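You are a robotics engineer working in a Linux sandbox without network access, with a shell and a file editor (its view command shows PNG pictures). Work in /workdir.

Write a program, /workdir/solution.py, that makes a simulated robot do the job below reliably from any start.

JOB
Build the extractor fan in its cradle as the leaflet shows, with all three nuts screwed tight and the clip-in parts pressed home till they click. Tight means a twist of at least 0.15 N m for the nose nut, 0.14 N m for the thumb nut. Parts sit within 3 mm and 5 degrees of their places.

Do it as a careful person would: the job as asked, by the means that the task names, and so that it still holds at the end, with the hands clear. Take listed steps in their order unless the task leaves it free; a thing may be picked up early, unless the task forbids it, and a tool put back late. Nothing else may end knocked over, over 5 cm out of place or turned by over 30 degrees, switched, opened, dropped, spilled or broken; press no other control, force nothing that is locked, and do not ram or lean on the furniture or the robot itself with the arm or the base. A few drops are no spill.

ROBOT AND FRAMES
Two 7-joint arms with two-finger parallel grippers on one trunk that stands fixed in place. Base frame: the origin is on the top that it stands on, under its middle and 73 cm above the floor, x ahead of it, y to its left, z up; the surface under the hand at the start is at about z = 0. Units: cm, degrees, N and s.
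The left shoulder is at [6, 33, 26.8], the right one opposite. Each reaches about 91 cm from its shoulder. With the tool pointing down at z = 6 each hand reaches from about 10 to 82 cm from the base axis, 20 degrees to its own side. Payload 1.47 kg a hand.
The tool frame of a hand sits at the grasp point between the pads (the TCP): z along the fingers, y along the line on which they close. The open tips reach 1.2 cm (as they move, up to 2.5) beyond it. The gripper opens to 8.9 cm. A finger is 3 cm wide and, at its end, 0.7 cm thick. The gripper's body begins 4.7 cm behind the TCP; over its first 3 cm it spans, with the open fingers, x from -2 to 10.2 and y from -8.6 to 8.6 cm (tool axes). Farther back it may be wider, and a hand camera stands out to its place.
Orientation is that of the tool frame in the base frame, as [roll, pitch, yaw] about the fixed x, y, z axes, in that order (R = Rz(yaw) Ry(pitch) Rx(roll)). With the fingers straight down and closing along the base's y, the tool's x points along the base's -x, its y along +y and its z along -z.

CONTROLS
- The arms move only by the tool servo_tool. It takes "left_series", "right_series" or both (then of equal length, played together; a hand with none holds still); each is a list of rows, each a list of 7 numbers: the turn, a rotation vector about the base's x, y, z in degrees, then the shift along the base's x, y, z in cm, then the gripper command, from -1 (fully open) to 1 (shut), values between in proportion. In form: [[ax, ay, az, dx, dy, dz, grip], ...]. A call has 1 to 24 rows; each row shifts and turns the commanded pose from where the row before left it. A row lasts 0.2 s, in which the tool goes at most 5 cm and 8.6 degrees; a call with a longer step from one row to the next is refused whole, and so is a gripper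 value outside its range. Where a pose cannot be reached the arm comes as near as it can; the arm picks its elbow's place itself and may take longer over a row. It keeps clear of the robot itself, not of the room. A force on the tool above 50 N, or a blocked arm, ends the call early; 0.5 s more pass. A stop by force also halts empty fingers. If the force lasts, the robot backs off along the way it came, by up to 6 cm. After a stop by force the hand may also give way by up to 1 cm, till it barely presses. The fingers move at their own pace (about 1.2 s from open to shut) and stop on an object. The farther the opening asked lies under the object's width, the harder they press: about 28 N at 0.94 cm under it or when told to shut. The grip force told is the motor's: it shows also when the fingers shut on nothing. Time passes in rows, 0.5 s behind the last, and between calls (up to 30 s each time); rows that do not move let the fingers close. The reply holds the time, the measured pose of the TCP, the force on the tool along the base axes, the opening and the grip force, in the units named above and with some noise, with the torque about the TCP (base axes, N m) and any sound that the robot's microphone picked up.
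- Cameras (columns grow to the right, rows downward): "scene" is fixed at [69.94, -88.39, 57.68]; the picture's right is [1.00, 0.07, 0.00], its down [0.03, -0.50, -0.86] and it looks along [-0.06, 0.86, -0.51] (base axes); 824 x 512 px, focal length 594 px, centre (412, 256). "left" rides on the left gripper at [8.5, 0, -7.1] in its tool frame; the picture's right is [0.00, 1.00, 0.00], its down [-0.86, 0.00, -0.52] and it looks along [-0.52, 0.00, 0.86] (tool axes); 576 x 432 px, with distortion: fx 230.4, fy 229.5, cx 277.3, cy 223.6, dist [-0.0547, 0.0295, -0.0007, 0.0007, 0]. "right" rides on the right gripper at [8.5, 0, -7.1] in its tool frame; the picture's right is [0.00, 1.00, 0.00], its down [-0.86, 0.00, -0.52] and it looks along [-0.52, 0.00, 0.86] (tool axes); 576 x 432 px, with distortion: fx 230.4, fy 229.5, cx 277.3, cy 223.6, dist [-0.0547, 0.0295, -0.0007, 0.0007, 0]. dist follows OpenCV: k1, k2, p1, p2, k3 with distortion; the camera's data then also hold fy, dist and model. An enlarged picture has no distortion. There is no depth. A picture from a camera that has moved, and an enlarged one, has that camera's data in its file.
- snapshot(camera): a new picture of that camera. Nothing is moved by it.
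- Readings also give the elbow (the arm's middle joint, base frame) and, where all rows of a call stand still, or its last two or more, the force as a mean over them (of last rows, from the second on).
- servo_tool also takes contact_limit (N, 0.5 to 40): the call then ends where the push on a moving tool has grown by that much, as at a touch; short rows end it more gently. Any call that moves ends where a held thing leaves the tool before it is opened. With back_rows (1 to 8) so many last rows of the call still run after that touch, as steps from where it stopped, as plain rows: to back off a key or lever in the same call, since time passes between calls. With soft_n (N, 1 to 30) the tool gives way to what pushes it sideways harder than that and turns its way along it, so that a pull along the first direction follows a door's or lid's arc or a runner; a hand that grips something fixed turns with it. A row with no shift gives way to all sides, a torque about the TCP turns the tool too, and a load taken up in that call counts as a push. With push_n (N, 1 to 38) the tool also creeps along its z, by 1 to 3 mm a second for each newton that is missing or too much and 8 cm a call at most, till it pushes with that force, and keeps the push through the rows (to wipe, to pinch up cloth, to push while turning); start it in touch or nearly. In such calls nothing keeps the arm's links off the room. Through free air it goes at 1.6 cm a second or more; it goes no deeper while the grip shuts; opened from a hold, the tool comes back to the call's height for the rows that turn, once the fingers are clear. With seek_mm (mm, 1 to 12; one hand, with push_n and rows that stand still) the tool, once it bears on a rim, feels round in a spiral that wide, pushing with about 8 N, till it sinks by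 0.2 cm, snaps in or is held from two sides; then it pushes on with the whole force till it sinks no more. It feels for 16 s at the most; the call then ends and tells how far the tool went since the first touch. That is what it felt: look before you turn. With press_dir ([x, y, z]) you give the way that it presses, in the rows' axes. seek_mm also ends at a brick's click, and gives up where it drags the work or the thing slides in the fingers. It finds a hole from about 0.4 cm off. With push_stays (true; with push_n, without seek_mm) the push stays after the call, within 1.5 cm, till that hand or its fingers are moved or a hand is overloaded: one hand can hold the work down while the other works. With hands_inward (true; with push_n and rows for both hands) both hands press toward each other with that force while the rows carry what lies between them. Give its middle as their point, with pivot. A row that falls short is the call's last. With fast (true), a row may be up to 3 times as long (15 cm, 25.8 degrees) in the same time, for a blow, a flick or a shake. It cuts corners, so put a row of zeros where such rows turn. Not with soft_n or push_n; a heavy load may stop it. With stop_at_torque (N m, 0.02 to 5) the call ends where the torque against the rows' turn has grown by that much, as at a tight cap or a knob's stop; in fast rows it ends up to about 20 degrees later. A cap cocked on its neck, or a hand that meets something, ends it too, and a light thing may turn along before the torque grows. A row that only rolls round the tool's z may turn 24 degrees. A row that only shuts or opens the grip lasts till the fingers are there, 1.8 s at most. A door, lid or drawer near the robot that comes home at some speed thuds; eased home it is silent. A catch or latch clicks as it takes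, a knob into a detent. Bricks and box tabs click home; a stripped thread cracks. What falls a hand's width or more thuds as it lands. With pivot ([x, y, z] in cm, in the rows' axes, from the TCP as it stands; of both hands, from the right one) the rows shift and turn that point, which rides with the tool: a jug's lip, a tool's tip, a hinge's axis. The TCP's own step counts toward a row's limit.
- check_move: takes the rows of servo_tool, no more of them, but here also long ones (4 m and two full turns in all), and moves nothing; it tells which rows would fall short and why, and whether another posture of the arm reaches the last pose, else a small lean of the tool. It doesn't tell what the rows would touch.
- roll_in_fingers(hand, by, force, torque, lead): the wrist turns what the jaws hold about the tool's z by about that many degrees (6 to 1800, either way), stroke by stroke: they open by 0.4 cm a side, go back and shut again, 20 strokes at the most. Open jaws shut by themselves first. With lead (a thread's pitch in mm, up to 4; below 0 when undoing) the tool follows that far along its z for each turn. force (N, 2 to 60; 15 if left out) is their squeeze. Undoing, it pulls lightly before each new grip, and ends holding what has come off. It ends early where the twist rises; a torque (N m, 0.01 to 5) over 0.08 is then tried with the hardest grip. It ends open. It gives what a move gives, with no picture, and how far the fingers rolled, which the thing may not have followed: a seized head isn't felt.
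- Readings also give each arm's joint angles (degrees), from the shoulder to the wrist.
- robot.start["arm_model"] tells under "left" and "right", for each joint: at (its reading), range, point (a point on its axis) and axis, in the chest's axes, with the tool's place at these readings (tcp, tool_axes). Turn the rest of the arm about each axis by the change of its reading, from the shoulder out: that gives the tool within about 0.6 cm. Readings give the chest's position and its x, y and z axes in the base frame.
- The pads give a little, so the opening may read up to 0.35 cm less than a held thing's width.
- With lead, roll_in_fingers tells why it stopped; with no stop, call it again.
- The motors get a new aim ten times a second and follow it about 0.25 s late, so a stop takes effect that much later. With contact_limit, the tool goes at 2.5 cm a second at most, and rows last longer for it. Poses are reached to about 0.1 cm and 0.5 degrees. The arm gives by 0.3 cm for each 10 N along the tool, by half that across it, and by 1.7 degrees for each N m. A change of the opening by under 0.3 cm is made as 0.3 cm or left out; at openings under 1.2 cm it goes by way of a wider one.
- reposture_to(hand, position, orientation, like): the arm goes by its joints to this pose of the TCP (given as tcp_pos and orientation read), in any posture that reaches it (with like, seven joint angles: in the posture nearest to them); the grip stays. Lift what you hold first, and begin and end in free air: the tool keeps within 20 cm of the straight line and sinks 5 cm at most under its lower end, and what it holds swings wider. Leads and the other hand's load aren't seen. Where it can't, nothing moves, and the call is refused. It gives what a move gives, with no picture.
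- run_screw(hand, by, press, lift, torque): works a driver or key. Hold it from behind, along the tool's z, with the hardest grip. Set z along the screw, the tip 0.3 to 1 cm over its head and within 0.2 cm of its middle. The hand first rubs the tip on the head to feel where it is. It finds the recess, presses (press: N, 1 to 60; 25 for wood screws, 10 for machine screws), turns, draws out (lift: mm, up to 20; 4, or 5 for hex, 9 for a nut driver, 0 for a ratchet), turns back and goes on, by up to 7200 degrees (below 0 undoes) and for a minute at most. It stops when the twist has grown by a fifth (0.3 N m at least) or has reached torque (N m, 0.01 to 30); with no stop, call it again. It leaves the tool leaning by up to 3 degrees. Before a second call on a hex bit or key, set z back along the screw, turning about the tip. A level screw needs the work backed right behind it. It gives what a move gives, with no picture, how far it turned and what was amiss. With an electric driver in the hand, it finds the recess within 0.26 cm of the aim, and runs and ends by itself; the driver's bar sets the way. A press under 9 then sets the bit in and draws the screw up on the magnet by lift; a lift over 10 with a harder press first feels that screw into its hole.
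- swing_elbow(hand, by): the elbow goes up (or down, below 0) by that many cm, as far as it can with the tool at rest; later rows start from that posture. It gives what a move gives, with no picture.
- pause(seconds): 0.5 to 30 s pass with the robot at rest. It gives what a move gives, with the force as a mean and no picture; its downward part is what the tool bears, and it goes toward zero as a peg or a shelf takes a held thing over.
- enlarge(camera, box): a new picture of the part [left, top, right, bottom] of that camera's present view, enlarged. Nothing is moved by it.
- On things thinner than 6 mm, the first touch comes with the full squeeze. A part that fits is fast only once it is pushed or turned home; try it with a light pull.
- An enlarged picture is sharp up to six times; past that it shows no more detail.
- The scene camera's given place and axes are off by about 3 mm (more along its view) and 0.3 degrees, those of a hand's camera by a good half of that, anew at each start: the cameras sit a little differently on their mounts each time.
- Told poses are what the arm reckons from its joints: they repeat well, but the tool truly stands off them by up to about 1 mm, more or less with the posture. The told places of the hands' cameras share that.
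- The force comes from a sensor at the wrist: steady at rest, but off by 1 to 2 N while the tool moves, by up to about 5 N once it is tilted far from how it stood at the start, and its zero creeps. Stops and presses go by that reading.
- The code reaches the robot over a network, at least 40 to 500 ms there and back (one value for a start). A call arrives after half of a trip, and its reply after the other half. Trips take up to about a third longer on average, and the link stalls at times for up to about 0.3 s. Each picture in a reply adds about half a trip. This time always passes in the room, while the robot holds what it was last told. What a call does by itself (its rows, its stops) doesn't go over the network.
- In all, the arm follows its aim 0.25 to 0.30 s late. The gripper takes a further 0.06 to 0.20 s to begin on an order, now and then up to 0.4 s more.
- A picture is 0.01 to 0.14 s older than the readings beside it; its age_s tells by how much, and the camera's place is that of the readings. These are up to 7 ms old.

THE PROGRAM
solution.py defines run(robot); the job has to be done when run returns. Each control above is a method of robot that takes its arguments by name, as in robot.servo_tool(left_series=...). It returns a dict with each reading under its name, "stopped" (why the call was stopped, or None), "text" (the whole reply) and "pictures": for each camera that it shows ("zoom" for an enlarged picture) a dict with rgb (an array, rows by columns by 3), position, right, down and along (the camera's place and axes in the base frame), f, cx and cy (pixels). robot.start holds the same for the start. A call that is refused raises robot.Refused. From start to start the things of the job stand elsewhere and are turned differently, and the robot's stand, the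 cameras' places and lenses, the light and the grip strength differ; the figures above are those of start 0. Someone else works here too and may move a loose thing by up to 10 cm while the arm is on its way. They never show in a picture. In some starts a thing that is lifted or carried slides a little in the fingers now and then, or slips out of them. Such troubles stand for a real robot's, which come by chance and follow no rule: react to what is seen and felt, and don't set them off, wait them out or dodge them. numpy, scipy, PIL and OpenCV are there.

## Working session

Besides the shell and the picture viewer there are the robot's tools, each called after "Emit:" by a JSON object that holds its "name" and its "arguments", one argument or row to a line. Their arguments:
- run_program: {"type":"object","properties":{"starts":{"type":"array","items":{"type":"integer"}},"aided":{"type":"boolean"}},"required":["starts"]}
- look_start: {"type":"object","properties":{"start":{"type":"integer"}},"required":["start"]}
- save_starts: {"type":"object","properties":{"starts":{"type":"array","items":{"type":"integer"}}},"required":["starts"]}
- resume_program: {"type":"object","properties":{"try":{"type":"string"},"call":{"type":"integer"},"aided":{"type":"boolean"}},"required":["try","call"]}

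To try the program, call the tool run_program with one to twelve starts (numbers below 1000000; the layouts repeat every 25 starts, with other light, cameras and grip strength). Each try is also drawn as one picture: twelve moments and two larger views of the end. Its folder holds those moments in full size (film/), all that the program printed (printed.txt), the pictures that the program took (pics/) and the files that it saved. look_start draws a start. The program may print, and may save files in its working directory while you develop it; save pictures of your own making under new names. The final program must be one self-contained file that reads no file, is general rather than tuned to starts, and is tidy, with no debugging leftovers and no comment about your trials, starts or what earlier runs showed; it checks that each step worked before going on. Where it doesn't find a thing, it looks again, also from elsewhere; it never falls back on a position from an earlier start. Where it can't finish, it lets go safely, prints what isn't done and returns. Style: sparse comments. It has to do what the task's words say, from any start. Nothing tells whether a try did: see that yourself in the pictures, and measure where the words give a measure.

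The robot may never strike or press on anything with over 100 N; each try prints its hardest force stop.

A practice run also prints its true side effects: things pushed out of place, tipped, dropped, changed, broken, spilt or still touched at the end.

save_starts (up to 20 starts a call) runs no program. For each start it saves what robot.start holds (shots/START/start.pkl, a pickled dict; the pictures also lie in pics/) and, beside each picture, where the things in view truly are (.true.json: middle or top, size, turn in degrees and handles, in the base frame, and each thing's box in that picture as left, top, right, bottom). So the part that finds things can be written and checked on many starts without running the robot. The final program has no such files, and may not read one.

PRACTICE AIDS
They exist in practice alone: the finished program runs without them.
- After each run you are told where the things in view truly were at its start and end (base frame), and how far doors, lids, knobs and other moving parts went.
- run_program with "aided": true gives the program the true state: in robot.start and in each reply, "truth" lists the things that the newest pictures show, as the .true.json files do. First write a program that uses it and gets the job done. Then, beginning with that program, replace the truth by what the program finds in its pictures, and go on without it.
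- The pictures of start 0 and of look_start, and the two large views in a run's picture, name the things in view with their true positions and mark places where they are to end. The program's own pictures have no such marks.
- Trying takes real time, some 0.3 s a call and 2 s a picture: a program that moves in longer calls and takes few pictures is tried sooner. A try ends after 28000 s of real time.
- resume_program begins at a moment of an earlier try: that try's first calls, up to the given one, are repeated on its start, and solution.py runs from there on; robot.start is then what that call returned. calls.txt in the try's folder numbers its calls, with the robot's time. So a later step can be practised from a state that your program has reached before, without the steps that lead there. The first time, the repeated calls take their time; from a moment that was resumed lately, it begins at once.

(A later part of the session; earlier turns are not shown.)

```bash
cd /workdir && wc -l src/* && cat src/a_geo.py src/b_parts.py
```

```text
  218 src/a_geo.py
  127 src/b_parts.py
  187 src/c_vision.py
  223 src/d_bench.py
  219 src/e_arm.py
  117 src/f_job.py
  213 src/g_plan.py
  189 src/h_hand.py
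  248 src/i_build.py
   59 src/z_dev.txt
 1800 total
"""Builds the extractor fan with two arms, from pictures of the hand cameras and by touch. Units: cm, degrees, N."""
from functools import lru_cache
from itertools import chain, islice, product

import cv2
import numpy as np
from scipy.linalg import block_diag
from scipy.spatial.transform import Rotation

X, Y, Z = EYE = np.eye(3)
DOWN = np.diag([-1.0, 1.0, -1.0])
CORNERS = np.array(list(product((-1, 1), repeat=3)), float)


# ---------------------------------------------------------------- geometry

def turn(axis, degrees):
    return Rotation.from_rotvec(np.radians(degrees) * np.asarray(axis, float)).as_matrix()


def turn_between(a, b):
    """Rotation vector, in radians, that takes orientation a to b."""
    return Rotation.from_matrix(b @ a.T).as_rotvec()


def length(v):
    return np.linalg.norm(v, axis=-1)


def unit(v):
    return v / np.maximum(length(v), 1e-9)[..., None]


def angle(a, b):
    return float(np.degrees(np.arccos(np.clip(unit(a) @ unit(b), -1, 1))))


def wrap(a, period=360.0):
    return (a + period / 2) % period - period / 2


class Pose:
    def __init__(self, p=(0, 0, 0), R=EYE):
        self.p, self.R = np.array(p, float), np.array(R, float)

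    def __call__(self, points):
        return np.asarray(points, float) @ self.R.T + self.p

    def __mul__(self, other):
        return Pose(self(other.p), self.R @ other.R)

    def local(self, points):
        return (np.asarray(points, float) - self.p) @ self.R

    def inv(self):
        return Pose(-self.p @ self.R, self.R.T)

    def shifted(self, by):
        return Pose(self.p + by, self.R)

    def nudged(self, step):
        return Pose(self.p + step[:3], Rotation.from_rotvec(step[3:]).as_matrix() @ self.R)

    def step_to(self, other):
        return np.r_[other.p - self.p, turn_between(self.R, other.R)]

    @property
    def yaw(self):
        return float(np.degrees(np.arctan2(self.R[1, 0] - self.R[0, 1], self.R[0, 0] + self.R[1, 1])))

    @property
    def tilt(self):
        return angle(self.R[:, 2], Z)


class Blocks:
    """Oriented boxes that stand in for a body when clearance or line of sight is checked."""

    def __init__(self, mid=(), half=(), axes=None):
        self.mid, self.half = np.reshape(mid, (-1, 3)), np.reshape(half, (-1, 3))
        self.axes = np.tile(EYE, (len(self.mid), 1, 1)) if axes is None else np.reshape(axes, (-1, 3, 3))

    @staticmethod
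    def spanning(*spans):
        """Each span is (x0, x1, y0, y1, z0, z1)."""
        ends = np.reshape(spans, (-1, 3, 2)).astype(float)
        return Blocks(ends.mean(2), np.ptp(ends, axis=2) / 2)

    @staticmethod
    def disc(r, z0, z1):
        return Blocks.spanning((-r, r, -0.41 * r, 0.41 * r, z0, z1)).around(0, 45, 90, 135)

    def around(self, *yaws):
        return sum((self.at(Pose(R=turn(Z, yaw))) for yaw in yaws), Blocks())

    def __add__(self, other):
        return Blocks(np.r_[self.mid, other.mid], np.r_[self.half, other.half], np.r_[self.axes, other.axes])

    def __getitem__(self, index):
        return Blocks(self.mid[index], self.half[index], self.axes[index])

    def at(self, pose):
        return Blocks(pose(self.mid), self.half, self.axes @ pose.R.T)

    def grown(self, by):
        return Blocks(self.mid, self.half + by, self.axes)

    @property
    def corners(self):
        return (self.mid[:, None] + (CORNERS * self.half[:, None]) @ self.axes).reshape(-1, 3)

    def distance(self, points):
        """From each point to each box."""
        local = np.einsum('bij,...bj->...bi', self.axes, points[..., None, :] - self.mid)
        return length(np.maximum(np.abs(local) - self.half, 0))

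    def clearance(self, other, most=2.0):
        """The least gap between the two sets, by separating axes."""
        i, j = np.nonzero(other.distance(self.mid) - length(self.half)[:, None] < most)
        if not len(i):
            return most
        a, b = self[i], other[j]
        crossed = np.cross(a.axes[:, :, None], b.axes[:, None]).reshape(-1, 9, 3) + 1e-7
        ways = unit(np.concatenate([a.axes, b.axes, crossed], 1))
        spread = sum(np.abs(ways @ s.axes.transpose(0, 2, 1)) @ s.half[..., None] for s in (a, b))
        return min(most, (np.abs(ways @ (a.mid - b.mid)[..., None]) - spread).max(1).min())

    def hide(self, eye, points):
        hidden = np.zeros(points.shape[:-1], bool)
        for mid, half, axes in zip(self.mid, self.half, self.axes):
            start, way = axes @ (eye - mid), (points - eye) @ axes.T + 1e-9
            a, b = (-half - start) / way, (half - start) / way
            hidden |= np.maximum(np.minimum(a, b).max(-1), 0) < np.minimum(np.maximum(a, b).min(-1), 1)
        return hidden


def box(hx, hy, z0, z1, x=0.0, y=0.0, cut=False, bevel=0.0, corner=0.0, edges=True):
    return dict(round=False, half=np.array([hx, hy, (z1 - z0) / 2]), mid=np.array([x, y, (z0 + z1) / 2]),
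                cut=cut, bevel=bevel, corner=max(corner, bevel), edges=edges)


def rod(r, z0, z1, x=0.0, y=0.0, **more):
    return dict(box(r, r, z0, z1, x, y, **more), round=True)


class Shape:
    """Boxes and upright cylinders, added or cut in turn, with sample points along the resulting edges."""
    RAY = 0.06 * np.arange(1, 19) ** 1.7

    def __init__(self, *solids, wires=(), step=0.15):
        self.solids = solids
        edges = [self._edges(s, step) for s in solids if s['edges']]
        edges += [((w[1:] + w[:-1]) / 2, unit(w[1:] - w[:-1]), 0 * w[1:], 0 * w[1:, 0], np.zeros(len(w) - 1, bool))
                  for w in wires]
        self.point, self.along, self.out, self.radius, self.smooth = (np.concatenate(a) for a in zip(*edges))

    def inside(self, points):
        result = np.zeros(points.shape[:-1], bool)
        for s in self.solids:
            d = np.abs(points - s['mid'])
            hit = d[..., 2] < s['half'][2]
            if s['round']:
                hit &= d[..., 0] ** 2 + d[..., 1] ** 2 < s['half'][0] ** 2
            else:
                hit &= (d[..., 0] < s['half'][0]) & (d[..., 1] < s['half'][1])
            result = result & ~hit if s['cut'] else result | hit
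        return result

    def _edges(self, s, step):
        half, rows, sides = s['half'], [], []

        def spread(h, spare):
            h = max(h - spare, 0.01)
            n = max(2, int(round(2 * h / step)))
            return (np.arange(n) + 0.5) * 2 * h / n - h
        if s['round']:
            n = max(12, int(2 * np.pi * half[0] / step))
            for a in np.arange(n) * 2 * np.pi / n:
                e = np.array([np.cos(a), np.sin(a), 0])
                rows += [(e * half[0] + k * half[2] * Z, np.cross(Z, e), e, Z) for k in (-1, 1)]
            if not s['cut'] and half[2] > step:
                sides = [z for z in spread(half[2], s['bevel']) if not self.inside(s['mid'] + [half[0] + 0.03, 0, z])]
        else:
            for i, j, k in product(range(3), (-1, 1), (-1, 1)):
                t, a, b = np.roll(EYE, -i, 0)
                rows += [(t * u + (a * j + b * k) * half, t, a, b)
                         for u in spread(half[i], s['corner' if i < 2 else 'bevel'])]
        p, t, a, b = (np.array(v) for v in zip(*rows))
        p = p + s['mid']
        quads = np.stack([a + b, a - b, b - a, -a - b], 1)
        filled = self.inside(p[:, None] + 0.02 * quads)
        keep = filled.sum(1) == 1
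        out, t = -unit((quads * filled[..., None]).sum(1))[keep], t[keep]
        r = np.where(t[:, 2] > 0.5, s['corner'], s['bevel'])
        p = p[keep] - out * r[:, None] * 2 ** 0.5
        if sides:
            c = np.repeat(s['mid'] + np.outer(sides, Z), 2, 0)
            p, t, r = np.r_[p, c], np.r_[t, np.tile(Z, (len(c), 1))], np.r_[r, np.full(len(c), half[0])]
            out = np.r_[out, np.tile([X, -X], (len(sides), 1))]
        return p, t, out, r, np.arange(len(p)) >= keep.sum()

    def underside(self, pose):
        """The lowest point across each edge."""
        return pose(self.point) - np.outer(self.radius * length(self.along @ pose.R[:2].T), Z)

    def seen_from(self, eye):
        """The edge points in view, their normals across the line of sight, and the edges' directions."""
        normal = unit(np.cross(self.along, self.point - eye))
        lean = (normal * self.out).sum(1)
        normal *= np.where(lean < 0, -1, 1)[:, None]
        outline = self.smooth | (np.abs(lean) > 0.707)
        point = self.point + self.radius[:, None] * np.where(outline[:, None], normal, self.out)
        lift = np.where(self.smooth[:, None], normal, self.out) * (0.02 + 0.42 * self.radius * ~self.smooth)[:, None]
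        sight = unit(eye - point)
        hidden = self.inside((point + lift)[:, None] + sight[:, None] * self.RAY[:, None]).any(1)
        vague = (np.abs((sight * self.along).sum(1)) > 0.95) | (~outline & (self.radius > 0.16))
        shown = ~hidden & ~vague
        return point[shown], normal[shown], self.along[shown]


# ---------------------------------------------------------------- the kit, as the leaflet shows it

UPRIGHT, ON_SIDE, ON_END, UPTURNED = EYE, turn(X, 90), turn(Y, 90), turn(X, 180)


class Kind:
    """A part's model. Its origin is the middle of its underside.

    spin: the turn about z that leaves it alike (0: round). handles: (span, axes that the jaws may close along).
    tips: how high over its underside the fingertips are when it is fitted. rests: how it may lie, likeliest first.
    """

    def __init__(self, name, tone, shape, body, spin, tips=0.0, handles=None, rests=(UPRIGHT, ON_SIDE, UPTURNED)):
        self.name, self.tone, self.shape, self.body = name, tone, shape, body
        self.spin, self.tips, self.rests = spin, tips, rests
        self.round = spin not in (90, 180, 360)
        self.handles = [(Blocks.spanning(s), axes) for s, axes in handles] if handles else [(body[:1], (0, 1, 2))]
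        self.middle = np.average(body.mid, 0, body.half.prod(1))
        self.radius = length(body.corners - self.middle).max()


def span(hx, hy, z0, z1, x=0.0, y=0.0):
    return x - hx, x + hx, y - hy, y + hy, z0, z1


def blade(k):
    u, r = np.linspace(-1, 1, 8), np.linspace(1.9, 4.6, 8)
    for u, r in ((u, 4.6 + 0 * u), (0 * r - 1, r), (0 * r + 1, r)):
        a = np.radians(k * 360 / 7 + 17.5 * u - 1.75 * (4.6 - r))
        yield np.c_[r * np.cos(a), r * np.sin(a), 0.85 + 0.63 * u]


def nut(name, tone, r, top):
    shape = Shape(rod(r, 0, 1.55, bevel=0.12), rod(0.6 * r, 1.55, top, edges=False), rod(0.3, 0, 1, cut=True))
    return Kind(name, tone, shape, Blocks.disc(r, 0, top), 0, 0.3, [(span(r, r, 0, 1.55), (0, 1))])


def module(name, tone, hx, hy, top):
    return Kind(name, tone, Shape(box(hx, hy, 0, top, bevel=0.08)), Blocks.spanning(span(hx, hy, 0, top)), 180, 1.05,
                rests=(ON_SIDE, UPRIGHT, ON_END))


STUDS = [(-6.95, 6.95), (6.95, -6.95)]
NOTCHES = [-5.0, -2.5, 0.0, 2.5, 5.0]
BOARD = -10.59
PLATE_HEIGHT, MAT_HEIGHT = 7.1, 1.2
PITCH, TIGHT = 0.1, 0.25

HOUSING = Kind('housing', 'white', Shape(
    box(10.5, 8, -0.3, 0, x=-2.5, edges=False), rod(5.3, -5.8, 0, edges=False), rod(5, -5.8, 0, cut=True),
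    box(1.95, 7.6, 0, 1, x=BOARD, bevel=0.03), box(0.86, 1.56, 0.2, 1, BOARD, -4.6, cut=True),
    box(0.66, 1.86, 0.2, 1, BOARD, 4.4, cut=True), rod(0.95, 0.2, 1, BOARD, cut=True),
    box(2.21, 2.21, -5.5, -3.8, bevel=0.03), box(1.85, 1.85, -5.2, -3.8, cut=True),
    *[rod(0.21, 0, 5.43, x, y, bevel=0.05) for x, y in STUDS], step=0.3,
    wires=[np.linspace([x, -7.4, 0], [x, 7.4, 0], 30) for x in (-13, 8)]
    + [np.linspace([-12.4, y, 0], [7.4, y, 0], 40) for y in (-7.97, 7.97)]),
    Blocks.spanning((5, 8, -8, 8, -0.3, 0), (-13, -8, -8, 8, -0.3, 0), span(1.95, 7.6, 0, 1, BOARD),
                    *[span(0.21, 0.21, 0, 5.43, x, y) for x, y in STUDS])
    + Blocks.spanning((5, 8, -8, 8, -0.3, 0)).around(90, 180, 270)
    + Blocks.spanning((5, 5.9, -2.4, 2.4, -5.8, 0)).around(*range(0, 360, 45)), 360, rests=(UPRIGHT,))
CRADLE = Blocks.spanning((-13.9, 9, 6.5, 9.1, -5.9, -0.3), (-13.9, 9, 8.1, 9.1, -5.9, 0.05),
                         (-13.9, 9, -9.1, -6.5, -5.9, -0.3), (-13.9, 9, -9.1, -8.1, -5.9, 0.05))
MAT = Kind('mat', 'mat', Shape(box(15.8, 42.5, -1.2, 0), step=0.8), Blocks.spanning(span(15.8, 42.5, -1.2, 0)), 180)
MAT_UNDER_HOUSING = Pose([-2, 0, MAT_HEIGHT - PLATE_HEIGHT])

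MOTOR = Kind('motor', 'dark or copper', Shape(
    box(1.78, 1.78, 0, 2.8, bevel=0.05), rod(1.55, 2.8, 2.87, bevel=0.03), rod(0.62, 2.87, 3.7, bevel=0.05),
    rod(0.29, 3.7, 7.4, bevel=0.05)),
    Blocks.spanning(span(1.8, 1.8, 0, 2.8), span(0.6, 0.6, 2.8, 3.7), span(0.3, 0.3, 3.7, 7.4)), 90, 1.7,
    [(span(1.8, 1.8, 0, 2.8), (0, 1))], rests=(UPRIGHT, ON_SIDE))
HOOD = Kind('hood', 'dark', Shape(
    box(2.19, 2.19, 0, 2, bevel=0.05), box(1.85, 1.85, 0, 1.6, cut=True), rod(0.8, 1.6, 2, cut=True)),
    Blocks.spanning(span(2.2, 2.2, 0, 2)), 90, 0.4)
IMPELLER = Kind('impeller', 'orange', Shape(
    rod(1.61, 0, 2.8, bevel=0.05), rod(0.33, 0, 2.8, cut=True), wires=[w for k in range(7) for w in blade(k)]),
    Blocks.disc(1.6, 0, 2.8) + Blocks.disc(4.6, 0.1, 1.55), 360 / 7, 1.8,
    [(span(1.65, 1.65, 1.55, 2.8), (0, 1))], rests=(UPRIGHT,))
NOSE_NUT = nut('nose nut', 'dark', 1.37, 1.9)
THUMB_NUT = nut('thumb nut', 'chrome', 1.02, 1.8)
TIMER = module('timer module', 'blue', 1.8, 0.6, 2.5)
TERMINAL = module('terminal block', 'green', 1.5, 0.8, 2.2)
CAPACITOR = Kind('capacitor', 'yellow', Shape(rod(0.905, 0.12, 2.4), rod(0.785, 0, 2.52)),
                 Blocks.disc(0.9, 0, 2.5), 0, 1.05, [(span(0.9, 0.9, 0, 2.5), (0, 1, 2))], rests=(ON_SIDE, UPRIGHT))
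COVER = Kind('wiring cover', 'white', Shape(
    box(2.34, 8, 0, 3.6, bevel=0.03, corner=0.3), box(2, 7.65, 0, 3, cut=True), rod(0.52, 3, 3.6, cut=True), step=0.3),
    Blocks.spanning(span(2.35, 8, 0, 3.6)), 180, 1.2, [(span(2.35, 2, 0, 3.6, y=y), (0, 2)) for y in (0, -5.7, 5.7)],
    rests=(UPRIGHT, ON_END, UPTURNED))
FRAME = Kind('front frame', 'white', Shape(
    box(8.02, 8.02, 0, 4.4, bevel=0.03, corner=0.5), box(6.2, 5.8, 0, 4.4, cut=True),
    *[box(0.49, 6.55, 3.7, 4.4, x, cut=True) for x in NOTCHES], *[rod(0.29, 0, 4.4, x, y, cut=True) for x, y in STUDS],
    step=0.3),
    Blocks.spanning(span(0.9, 8, 0, 4.4, x=7.1), span(8, 1.1, 0, 4.4, y=6.9)).around(0, 180), 180, 1.6,
    [(span(0.9, 2, 0, 4.4, x=s * 7.1), (0,)) for s in (-1, 1)] + [(span(2, 1.1, 0, 4.4, y=s * 6.9), (1,)) for s in (-1, 1)],
    rests=(UPRIGHT,))
LENS = Kind('pilot lens', 'red', Shape(rod(0.8, 0.45, 1.36), rod(0.51, 1.36, 1.65), rod(0.47, 0, 0.45), step=0.12),
            Blocks.disc(0.8, 0.45, 1.65) + Blocks.spanning(span(0.45, 0.45, 0, 0.45)), 0, 0.6,
            [(span(0.8, 0.8, 0.45, 1.4), (0, 1))])
SLAT = Kind('slat', 'white', Shape(box(0.45, 6.49, 0, 1.59, bevel=0.05), step=0.3),
            Blocks.spanning(span(0.45, 6.5, 0, 1.6)), 180, 0.9, [(span(0.45, 2, 0, 1.6), (0, 2))], rests=(UPRIGHT, ON_END))
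KIT = [FRAME, COVER, *[SLAT] * 5, IMPELLER, HOOD, NOSE_NUT, MOTOR, THUMB_NUT, THUMB_NUT, TERMINAL, CAPACITOR, TIMER, LENS]
MARKED, LONG, SQUAT = (TIMER, TERMINAL, CAPACITOR), (SLAT, COVER), (NOSE_NUT, THUMB_NUT, LENS)


class Seat:
    """A part's place in the frame of its base. It meets the base at the height entry over that, and is free at clear."""

    def __init__(self, kind, fix, at, entry, clear=None, yaw=0, base=HOUSING):
        self.kind, self.fix, self.base = kind, fix, base
        self.pose, self.entry, self.clear = Pose(at, turn(Z, yaw)), entry, clear or entry


SEATS = [
    Seat(MOTOR, 'set', (0, 0, -5.2), 1.4, 5.2),
    Seat(HOOD, 'click', (0, 0, -3.8), 1.4, 6.0),
    Seat(IMPELLER, 'set', (0, 0, -1.6), 3.8),
    Seat(NOSE_NUT, 'screw', (0, 0, 1.2), 1.1),
    Seat(TIMER, 'click', (BOARD, 4.4, 0.2), 0.8, yaw=90),
    Seat(CAPACITOR, 'click', (BOARD, 0, 0.2), 0.8),
    Seat(TERMINAL, 'click', (BOARD, -4.6, 0.2), 0.8, yaw=90),
    Seat(COVER, 'click', (BOARD, 0, 0), 1.0, 2.8),
    Seat(FRAME, 'set', (0, 0, 0), 5.4),
    *[Seat(THUMB_NUT, 'screw', (x, y, 4.4), 1.2) for x, y in STUDS],
    Seat(LENS, 'click', (0, 0, 3.15), 0.45, base=COVER),
    *[Seat(SLAT, 'click', (x, 0, 3.7), 0.7, base=FRAME) for x in NOTCHES],
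]
```

```bash
cd /workdir && cat src/c_vision.py src/d_bench.py
```

```text
# ---------------------------------------------------------------- vision

# Ranges of (blueness, greenness, brightness) against the mat's colour in the same picture.
TONES = {
    'white': ((-0.58, -0.22), (-0.1, 0.1), (0.35, 9)),
    'dark': ((-0.58, -0.2), (-0.1, 0.1), (-9, 0.35)),
    'chrome': ((-0.72, -0.2), (-0.1, 0.12), (-0.2, 9)),
    'orange': ((-9, -1.05), (-0.2, 0.27), (-0.6, 9)),
    'yellow': ((-9, -1.0), (0.27, 9), (-9, 9)),
    'red': ((-9, -0.6), (-9, -0.2), (-9, 9)),
    'green': ((-0.7, 9), (0.25, 9), (-9, 9)),
    'blue': ((0.17, 9), (-0.3, 0.08), (-9, 9)),
    'grey': ((-0.63, -0.25), (-0.1, 0.1), (-0.3, 9)),
}


def hues(rgb):
    r, g, b = np.moveaxis(np.log(rgb + 8), -1, 0)
    return np.stack([b - r, g - (r + b) / 2, (r + g + b) / 3], -1)


class View:
    """A picture, with the place of its camera and the blocks of the hand that stand in it."""

    def __init__(self, picture, hand=Blocks()):
        self.image = picture['rgb'].astype(np.float32)
        self.size = np.array(self.image.shape[1::-1])
        axes = np.array([picture[k] for k in ('right', 'down', 'along')], float).T
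        self.cam = Pose(picture['position'], Rotation.from_matrix(axes).as_matrix())
        self.f = np.array([picture['f'], picture.get('fy') or picture['f']])
        self.centre = np.array([picture['cx'], picture['cy']]) - 0.5
        self.dist = picture.get('dist')
        self.hand = hand
        self.mat = np.array([0.45, 0.0, 4.5])
        pixels = hues(self.image[::6, ::6]).reshape(-1, 3)
        self.white = np.percentile(pixels[:, 2], 85)
        for _ in range(3):
            alike = (np.abs(pixels - self.mat) < [0.17, 0.1, 1.0]).all(1)
            if alike.mean() > 0.03:
                self.mat = np.median(pixels[alike], 0)

    def project(self, points):
        q = self.cam.local(points)
        xy = q[..., :2] / np.maximum(q[..., 2:], 0.5)
        if self.dist is not None:
            k1, k2, p1, p2, _ = self.dist
            x, y = xy[..., 0], xy[..., 1]
            r2 = x * x + y * y
            g = 1 + k1 * r2 + k2 * r2 * r2
            xy = np.stack([x * g + 2 * p1 * x * y + p2 * (r2 + 2 * x * x),
                           y * g + 2 * p2 * x * y + p1 * (r2 + 2 * y * y)], -1)
        return xy * self.f + self.centre

    def pixel(self, point):
        return self.cam.local(point)[2] / self.f[0]

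    def shows(self, points, others=Blocks()):
        uv = self.project(points)
        return ((uv > 4) & (uv < self.size - 5)).all(-1) & ~(self.hand + others).hide(self.cam.p, points)

    def colours(self, points):
        uv = np.atleast_3d(self.project(points).astype(np.float32).T).T
        return cv2.remap(self.image, uv, None, cv2.INTER_LINEAR, borderMode=cv2.BORDER_REPLICATE).reshape(points.shape)

    def tone(self, name, points):
        """From 0 to 1: how well the picture's colour at these points fits the tone."""
        hue = hues(self.colours(points))
        if name == 'dull':
            return np.clip(2 * (self.white - hue[..., 2]), 0, 1)
        if name == 'dark or copper':
            return np.maximum(self.tone('dark', points), self.tone('orange', points))
        low, high = np.transpose(TONES[name]) + self.mat
        return np.clip(np.minimum(hue - low, high - hue) / [0.12, 0.08, 0.2] + 0.5, 0, 1).min(-1)

    def unexplained(self, points, known):
        """Which points of a map fall on picture that neither the hand nor a known thing covers."""
        mask = np.ones(self.image.shape[:2], np.uint8)
        for corners in (self.hand + known).grown(0.1).corners.reshape(-1, 8, 3):
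            if self.cam.local(corners)[:, 2].min() > 1:
                cv2.fillConvexPoly(mask, cv2.convexHull(np.round(self.project(corners)).astype(np.int32)), 0)
        return cv2.remap(mask, self.project(points).astype(np.float32), None, cv2.INTER_NEAREST) > 0

    def profiles(self, shape, pose, reach, others):
        """Edge points in view, their normals, and the picture's contrast at distances s along those."""
        point, normal, along = shape.seen_from(pose.local(self.cam.p))
        shown = self.shows(pose(point), others)
        P, N, T = pose(point[shown]), normal[shown] @ pose.R.T, along[shown] @ pose.R.T
        if len(P) < 4:
            return P[:0], N[:0], np.arange(5.0), np.zeros((0, 5)), 1.0
        pixel = self.pixel(P.mean(0))
        ds = max(0.6 * pixel, reach / 10)
        n = max(4, int(np.ceil(reach / ds))) + 2
        line = P[:, None] + N[:, None] * (np.arange(-n, n + 1) * ds)[:, None]
        colour = sum(self.colours(line + T[:, None] * k * pixel) for k in (-1.5, 0, 1.5)) / 3
        slope = length(colour[:, 3:] + colour[:, 2:-1] - colour[:, 1:-2] - colour[:, :-3])
        return P, N, (np.arange(2 * n - 2) - n + 1.5) * ds, slope / (colour.mean((1, 2))[:, None] + 25), pixel

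    def edges(self, shape, pose, reach, others):
        """Edge points in view, their normals, how far along those the picture shows the edge, weight and match."""
        P, N, s, slope, pixel = self.profiles(shape, pose, reach, others)
        inner = slope[:, 1:-1]
        peak = (inner >= slope[:, 2:]) & (inner > slope[:, :-2])
        k = (np.minimum(inner, 0.5 + 0.1 * inner) * np.exp(-(s[1:-1] / s[-1]) ** 2) * peak).argmax(1)
        a, b, c = (slope[np.arange(len(P)), k + i] for i in range(3))
        offset = s[k + 1] + (s[1] - s[0]) * np.clip(0.5 * (a - c) / np.minimum(a - 2 * b + c, -1e-6), -0.5, 0.5)
        clear = np.clip((b - 0.04) / 0.15, 0, 1) * peak.any(1)
        weight = clear / (1 + (offset / (0.4 * reach + 0.5 * pixel)) ** 2) ** 2 / (0.04 + pixel) ** 2
        return P, N, offset, weight, clear * np.exp(-0.5 * (offset / (0.03 + 0.5 * pixel + 0.15 * reach)) ** 2)


def belief(shift, tilt, R=EYE, lever=0 * Z):
    """Information matrix for a pose that is known to these spreads (cm, degrees) along the axes R, at the lever's end."""
    axes = np.kron(np.eye(2), R.T) @ np.block([[EYE, np.cross(EYE, lever).T], [0 * EYE, EYE]])
    return axes.T @ np.diag(np.r_[np.ones(3) * shift, np.radians(np.ones(3) * tilt)] ** -2.0) @ axes


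def slide(shape, pose, views, reach, others=Blocks(), plane=EYE[:2]):
    """Tries all shifts within reach in a plane and takes the one that puts the most contrast under the edges."""
    steps = np.array([(a, b) for a, b in product(range(-10, 11), repeat=2) if a * a + b * b <= 104])
    shifts, votes = steps @ plane * reach / 10, 0
    for view in views:
        _, N, s, slope, _ = view.profiles(shape, pose, reach, others)
        k = np.clip(np.round((N @ shifts.T - s[0]) / (s[1] - s[0])), 0, len(s) - 1).astype(int)
        votes = votes + np.take_along_axis(np.tanh(slope / 0.4), k, 1).sum(0)
    return pose.shifted(shifts[np.argmax(votes * (1 - 0.005 * length(steps)))])


def fit(shape, pose, views, reaches, prior, others=Blocks(), anchor=None):
    """Draws a shape's edges onto the edges in the pictures. Gives the pose and the share of its edges that match."""
    anchor = anchor or pose
    for reach in reaches:
        H, g, match = prior.copy(), prior @ pose.step_to(anchor), []
        for view in views:
            P, N, offset, weight, matching = view.edges(shape, pose, reach, others)
            J = np.c_[N, np.cross(P - pose.p, N)]
            # Blur and glare make a thing look a little larger or smaller; that must not pass for distance.
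            swell = weight @ J / (weight.sum() + (0.01 + 0.5 * view.pixel(pose.p)) ** -2)
            H, g, match = H + ((J - swell).T * weight) @ J, g + ((J - swell).T * weight) @ offset, match + list(matching)
        pose = pose.nudged(np.linalg.solve(H, g))
    return pose, sum(match) / (len(match) + 5)


def best(fits):
    return max(fits, key=lambda f: f[1], default=(None, 0))


def fit_camera(pose, views, others):
    """From views of the housing with the hand turned different ways: its pose, and how the camera sits askew."""
    told, skew = [view.cam for view in views], np.zeros(6)
    level = Pose([*pose.p[:2], PLATE_HEIGHT], turn(Z, pose.yaw))
    prior = block_diag(belief([1, 1, 0.01], [0.3, 0.3, 5]), belief(0.2, 0.2))
    pose = slide(HOUSING.shape, level, views, 1.2, others)
    for reach in (0.6, 0.6, 0.5, 0.4, 0.3, 0.3, 0.2, 0.12, 0.08, 0.08):
        H, g = prior.copy(), prior @ np.r_[pose.step_to(level), -skew]
        for view in views:
            P, N, offset, weight, _ = view.edges(HOUSING.shape, pose, reach, others)
            J = np.c_[N, np.cross(P - pose.p, N), -N @ view.cam.R, -np.cross(P - view.cam.p, N) @ view.cam.R]
            H, g = H + (J.T * weight) @ J, g + (J.T * weight) @ offset
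        step = np.linalg.solve(H, g)
        pose, skew = pose.nudged(step[:6]), skew + step[6:]
        for view, cam in zip(views, told):
            view.cam = cam * Pose().nudged(skew)
    return pose, Pose().nudged(skew)


def marked_end(kind, pose, view, others):
    """1 where the screws, or the capacitor's print, show the pose's z to be the top, -1 the other way, 0 unseen."""
    hx, hy, hz = kind.handles[0][0].half[0]
    if kind is CAPACITOR:
        a, z = np.meshgrid(np.radians(np.arange(0, 360, 3)), np.arange(-0.6, 0.61, 0.03))
        out = np.stack([np.cos(a), np.sin(a), 0 * a], -1)
        points = pose(hx * out + (hz + z)[..., None] * Z)
        seen = view.shows(points, others) & (((out @ pose.R.T) * unit(view.cam.p - points)).sum(-1) > 0.35)
        red = view.colours(points)[..., 0]
        ink = seen.all(0) & (red < 0.75 * np.percentile(red, 75, axis=0))
        offset = z[ink].mean() if ink.sum() > 15 else 0
        return int(np.sign(offset)) if abs(offset) > 0.1 else 0
    for end in (1, -1):
        face = pose(np.stack(np.broadcast_arrays(np.linspace(-0.85, 0.85, 41)[:, None] * hx,
                                                 np.linspace(-0.5, 0.5, 9) * hy, hz + end * hz), -1))
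        if angle(view.cam.p - face[20, 4], end * pose.R[:, 2]) < 68 and view.shows(face, others).mean() > 0.8:
            blueness = hues(view.colours(face))[..., 0]
            screws = (blueness < np.percentile(blueness, 70) - 0.35).mean()
            return end if screws > 0.1 else -end if screws < 0.03 else 0
    return 0


# ---------------------------------------------------------------- what lies where

class Thing:
    def __init__(self, kind):
        self.kind, self.pose, self.last_seen = kind, None, None
        self.loose, self.top_known, self.views = True, False, []

    @property
    def body(self):
        return self.kind.body.at(self.pose)

    @property
    def middle(self):
        return self.pose(self.kind.middle)

    @property
    def flat(self):
        up = np.abs(self.pose.R[2])
        return up.max() > 0.997 or self.kind.round and up[2] < 0.07

    def forget(self):
        self.last_seen = self.middle if self.pose else self.last_seen
        self.pose, self.top_known, self.views = None, False, []


def centred(kind, middle, R):
    return Pose(middle - R @ kind.middle, R)


def flipped(kind, pose):
    return centred(kind, pose(kind.middle), pose.R @ turn(Y, 180))


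def nearest(views, point):
    return sorted((view for view in views if view.shows(point)), key=lambda view: length(view.cam.p - point))[:3]


class Bench:
    CELL = 0.25
    MAP = np.stack(np.meshgrid(np.arange(16, 80, CELL), np.arange(-64, 50, CELL), 0.0, indexing='ij'), -1)[:, :, 0]

    def __init__(self):
        self.housing, self.mat = Thing(HOUSING), Thing(MAT)
        self.things = [Thing(kind) for kind in KIT]
        self.clutter = Blocks()

    def bodies(self, *without):
        known = [t.body for t in [self.housing] + self.things if t.pose and t not in without]
        return sum(known, CRADLE.at(self.housing.pose) if self.housing.pose else Blocks())

    def base(self, seat):
        return next((t for t in self.things if t.kind is seat.base), self.housing)

    def around(self, thing, pose):
        others = self.bodies(thing)
        return others[others.distance(pose(thing.kind.middle)) < thing.kind.radius + 12]

    def obstacles(self, *without):
        table = Blocks.spanning((-50, 150, -150, 150, -50, self.mat.pose.p[2] - MAT_HEIGHT))
        return self.bodies(*without) + self.clutter + self.mat.body + table

    def off_mat(self, points):
        """How far points lie beyond the mat's edges, along its x and y; below 0 within."""
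        return np.abs(self.mat.pose.local(points))[..., :2] - MAT.body.half[0, :2]

    def ground(self, points, margin=0.0):
        return self.mat.pose.p[2] - MAT_HEIGHT * (self.off_mat(points).max(-1) > margin)

    def lowered(self, kind, pose):
        points = kind.shape.underside(pose)
        return pose.shifted((self.ground(points) - points[:, 2]).max() * Z)

    def levelled(self, kind, pose, lean=20):
        """The nearest pose that lies flat on the mat or the table, if this one nearly does."""
        up, middle = pose.R[2], pose(kind.middle)
        face = np.round(up / np.abs(up).max() * 0.51) if kind.spin or abs(up[2]) > 0.7 else unit(up * [1, 1, 0])
        flat = centred(kind, middle, turn(unit(np.cross(pose.R @ face, Z)), angle(up, face)) @ pose.R)
        drop = self.ground(middle, 0.3) - kind.shape.underside(flat)[:, 2].min()
        return flat.shifted(drop * Z) if abs(drop) < 0.6 and angle(up, face) < lean else None

    def refit(self, thing, pose, views, reaches=(0.5, 0.3, 0.2, 0.12, 0.08)):
        """Fits a loose thing, as lying flat where the pictures allow that."""
        kind, others, lying = thing.kind, self.around(thing, pose), belief([1, 1, 0.03], [0.1, 0.1, 20])
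        if kind in LONG and abs(pose.R[2, 1]) < 0.5:
            pose, _ = best(fit(kind.shape, pose.shifted(k * pose.R[:, 1]), views, (0.5, 0.3, 0.15), lying, others)
                           for k in (0, -0.9, 0.9, -1.8, 1.8))
        free, match = fit(kind.shape, pose, views, reaches, belief([1, 1, 0.3], [10, 10, 20]), others)
        flat, flat_match = best(fit(kind.shape, flat, views, reaches, lying, others)
                                for flat in (self.levelled(kind, pose), self.levelled(kind, free)) if flat)
        if flat:
            propped = (np.abs(self.off_mat(flat(kind.middle)).max()) < kind.radius
                       or kind.body.at(flat).clearance(others) < 0.1)
            if flat_match > (0.92 if propped else 0.75) * match:
                return flat, flat_match
        return free, match

    def tone_map(self, tone, views, height, known):
        points = self.MAP + np.asarray(height)[..., None] * Z
        total, count = np.zeros((2,) + points.shape[:2], np.float32)
        for view in views:
            seen = view.unexplained(points, known)
            if seen.any():
                part = np.ix_(seen.any(1), seen.any(0))
                total[part] += view.tone(tone, points[part]) * seen[part]
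                count += seen
        return (total + 0.003) / (count + 0.01)

    def outlines(self, tones, body, yaws, margin=3):
        """How well the body's outline from above, at the best of these turns, fits a patch at each place of the map."""
        n = int(length(body.corners[:, :2]).max() / self.CELL) + margin + 2
        grid = np.stack(np.meshgrid(*[np.arange(-n, n + 1) * self.CELL] * 2, -20.0, indexing='ij'), -1)[:, :, 0]
        scores = []
        for yaw in yaws:
            inside = body.around(yaw).hide(1e5 * Z, grid).astype(np.float32)
            ring = cv2.dilate(inside, np.ones((2 * margin + 1,) * 2)) - inside
            scores.append(cv2.filter2D(tones, -1, inside / inside.sum() - ring / ring.sum()))
        return np.max(scores, 0), yaws[np.argmax(scores, 0)]

    def candidates(self, kind, tone, rest, views, known, floor, most):
        """Places and turns at which the kind, lying so on the floor, fits a patch of the tone."""
        body = kind.body.at(centred(kind, 0 * Z, rest))
        rise = -body.corners[:, 2].min()
        level = floor + rise + (body[:1].corners[:, 2].max() if kind.radius > 6.2 else 0.3 * min(rise, 1.5))
        tones = self.tone_map(tone, views, level, known) * (floor > -1)
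        period = (kind.spin or 1) if abs(rest[2, 2]) > 0.5 else 180 if kind in MARKED + LONG else 360
        yaws = np.arange(0, period, np.clip(40 / kind.radius, 5, 22.5))
        score, yaw = self.outlines(tones, body, yaws)
        for _ in range(most):
            i = np.unravel_index(score.argmax(), score.shape)
            if score[i] < 0.15:
                return
            yield self.MAP[i] + (floor + rise + 0 * score)[i] * Z, yaw[i], yaws
            score[length(self.MAP - self.MAP[i]) < min(kind.radius, 2.5)] = 0

    def find_clutter(self, views):
        """The leaflet, a board that leans back from the front of its foot, and the cloth beside it."""
        table, known = self.mat.pose.p[2] - MAT_HEIGHT, self.bodies()
        near = self.mat.pose.local(self.MAP)[..., 0] < -MAT.body.half[0, 0] - 0.5
        foot = Blocks.spanning((-6, 0, -21, 21, 0, 1))
        score, yaw = self.outlines(self.tone_map('grey', views, table, known) * near, foot, np.arange(-16, 17.0), 4)
        i = np.unravel_index(score.argmax(), score.shape)
        board = Blocks.spanning((-1, 0, -21.3, 21.3, 0, 30.3), (-10, 0, -21.3, 21.3, 0, 20))
        self.clutter = board.at(Pose(self.MAP[i] + table * Z, turn(Z, yaw[i])) * Pose([-0.3, 0, 0.4], turn(Y, -30)))
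        cloth = ((self.tone_map('yellow', views, table + 1, known) > 0.45) & near).astype(np.uint8)
        cloth = cv2.morphologyEx(cv2.morphologyEx(cloth, cv2.MORPH_CLOSE, np.ones((3, 3))), cv2.MORPH_OPEN, np.ones((13, 13)))
        x, y, _ = self.MAP[cloth > 0].T
        for row in np.unique(x // 2):
            band = y[x // 2 == row]
            self.clutter += Blocks.spanning((2 * row, 2 * row + 2, band.min(), band.max(), table, table + 4.5))

    def find_housing(self, views):
        results = []
        for middle, yaw, _ in self.candidates(HOUSING, 'white', UPRIGHT, views, Blocks(), PLATE_HEIGHT - 5.8, 4):
            for back in (0, 180):
                pose = slide(HOUSING.shape, centred(HOUSING, middle, turn(Z, yaw + back)), views, 2.5)
                results.append(fit(HOUSING.shape, pose, views, (0.8, 0.6, 0.4, 0.3), belief([2, 2, 0.05], [0.3, 0.3, 5])))
        return best(results)

    def guesses(self, kind, rest, middle, yaw, yaws):
        """Poses to start a fit from: flat, and leaning where the mat's edge is near or the fan lies under it."""
        if kind.radius > 8 or kind is SLAT:
            yaws = [yaw, yaw + 90][:1 + (kind is FRAME)]
        poses = [centred(kind, middle, turn(Z, a) @ rest) for a in yaws]
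        beyond = self.off_mat(middle)
        if middle[2] > PLATE_HEIGHT:
            leans = (10, -10) if kind.radius > 6 else (25, -25)
            poses += [centred(kind, middle, turn(Z, a) @ turn(axis, lean) @ rest) for a, axis, lean in product(yaws, (X, Y), leans)]
        elif -1 < beyond.max() < kind.radius:
            side = beyond.argmax()
            out = self.mat.pose.R[:, side] * np.sign(self.mat.pose.local(middle)[side])
            for pose in list(poses):
                own = [way for way in np.r_[pose.R.T, -pose.R.T] if 0.6 < way @ out < 0.97 and 0 < kind.spin]
                poses += [self.lowered(kind, centred(kind, middle, turn(np.cross(Z, way), lean) @ pose.R))
                          for way in [out] + own for lean in ((12,) if kind.spin % 90 or kind.radius > 6 else (15, 30, 45))]
        return poses

    def likeliest(self, thing, poses, views, reach):
        kind, others = thing.kind, self.around(thing, poses[0])
        poses = [slide(kind.shape, pose, views, reach, others) for pose in poses]
        for reaches, keep in (((0.4, 0.3), 6), ((0.3, 0.2), 2)):
            fits = [fit(kind.shape, pose, views, reaches, belief([1, 1, 0.2], [5, 5, 15]), others) for pose in poses]
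            poses = [pose for pose, _ in sorted(fits, key=lambda f: -f[1])[:keep]]
        return best(self.refit(thing, pose, views, (0.3, 0.2, 0.15, 0.1)) for pose in poses)

    def credible(self, thing, pose, views):
        """From 0 to 1: whether the thing shows its own colour at this pose, and stands clear of the others."""
        kind, others = thing.kind, self.around(thing, pose)
        points = pose(np.concatenate([handle.mid + 0.55 * handle.half * CORNERS for handle, _ in kind.handles]))
        tones = np.concatenate([view.tone(kind.tone, points)[view.shows(points, others)] for view in views] + [[0]])
        return min(1, 0.25 + 1.3 * tones.mean()) * (others.distance(points).min() > 0)

    def sightings(self, thing, views, on_fan):
        """Where the thing may lie: (rest, middle, likeliest yaw, all yaws)."""
        kind, tone = thing.kind, thing.kind.tone
        floors, known = [self.ground(self.MAP)], self.bodies(thing) + self.clutter[:1]
        if on_fan:
            over = (np.abs(self.housing.pose.local(self.MAP)[..., :2] + [2.5, 0]) < [13, 11]).all(-1)
            tall = any(t.kind in (COVER, FRAME) and not t.loose for t in self.things)
            floors = [np.where(over, PLATE_HEIGHT + rise, -9) for rise in (4.3, 0.1)[not tall:]]
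            known = sum((t.body for t in self.things if t.pose and t.kind is kind), Blocks())
            tone = 'dull' if kind in (SLAT, THUMB_NUT) else tone
        for floor, rest in product(floors, kind.rests):
            yield from ((rest, *place) for place in self.candidates(kind, tone, rest, views, known, floor, 3))

    def search(self, thing, views, on_fan=False):
        """The pose in which the pictures show this thing best, with a score from 0 to 1."""
        kind, results = thing.kind, []
        for rest, middle, yaw, yaws in self.sightings(thing, views, on_fan):
            near = nearest(views, middle)
            pose, match = self.likeliest(thing, self.guesses(kind, rest, middle, yaw, yaws), near, min(kind.radius / 2, 2))
            while 0.4 < match < 0.78:
                shaken = [centred(kind, pose(kind.middle), turn(axis, 12) @ pose.R) for axis in np.r_[EYE, -EYE]]
                other, better = self.likeliest(thing, shaken, near, 0.6)
                if better < match + 0.02:
                    break
                pose, match = other, better
            results.append((pose, match * self.credible(thing, pose, near) * (1 if rest is kind.rests[0] or kind is SLAT else 0.88)))
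            note('   ', kind.name, round(match, 2), round(results[-1][1], 2), show(pose), level=2)  # dev
            if results[-1][1] > 0.8:
                break
        return best(results)
```

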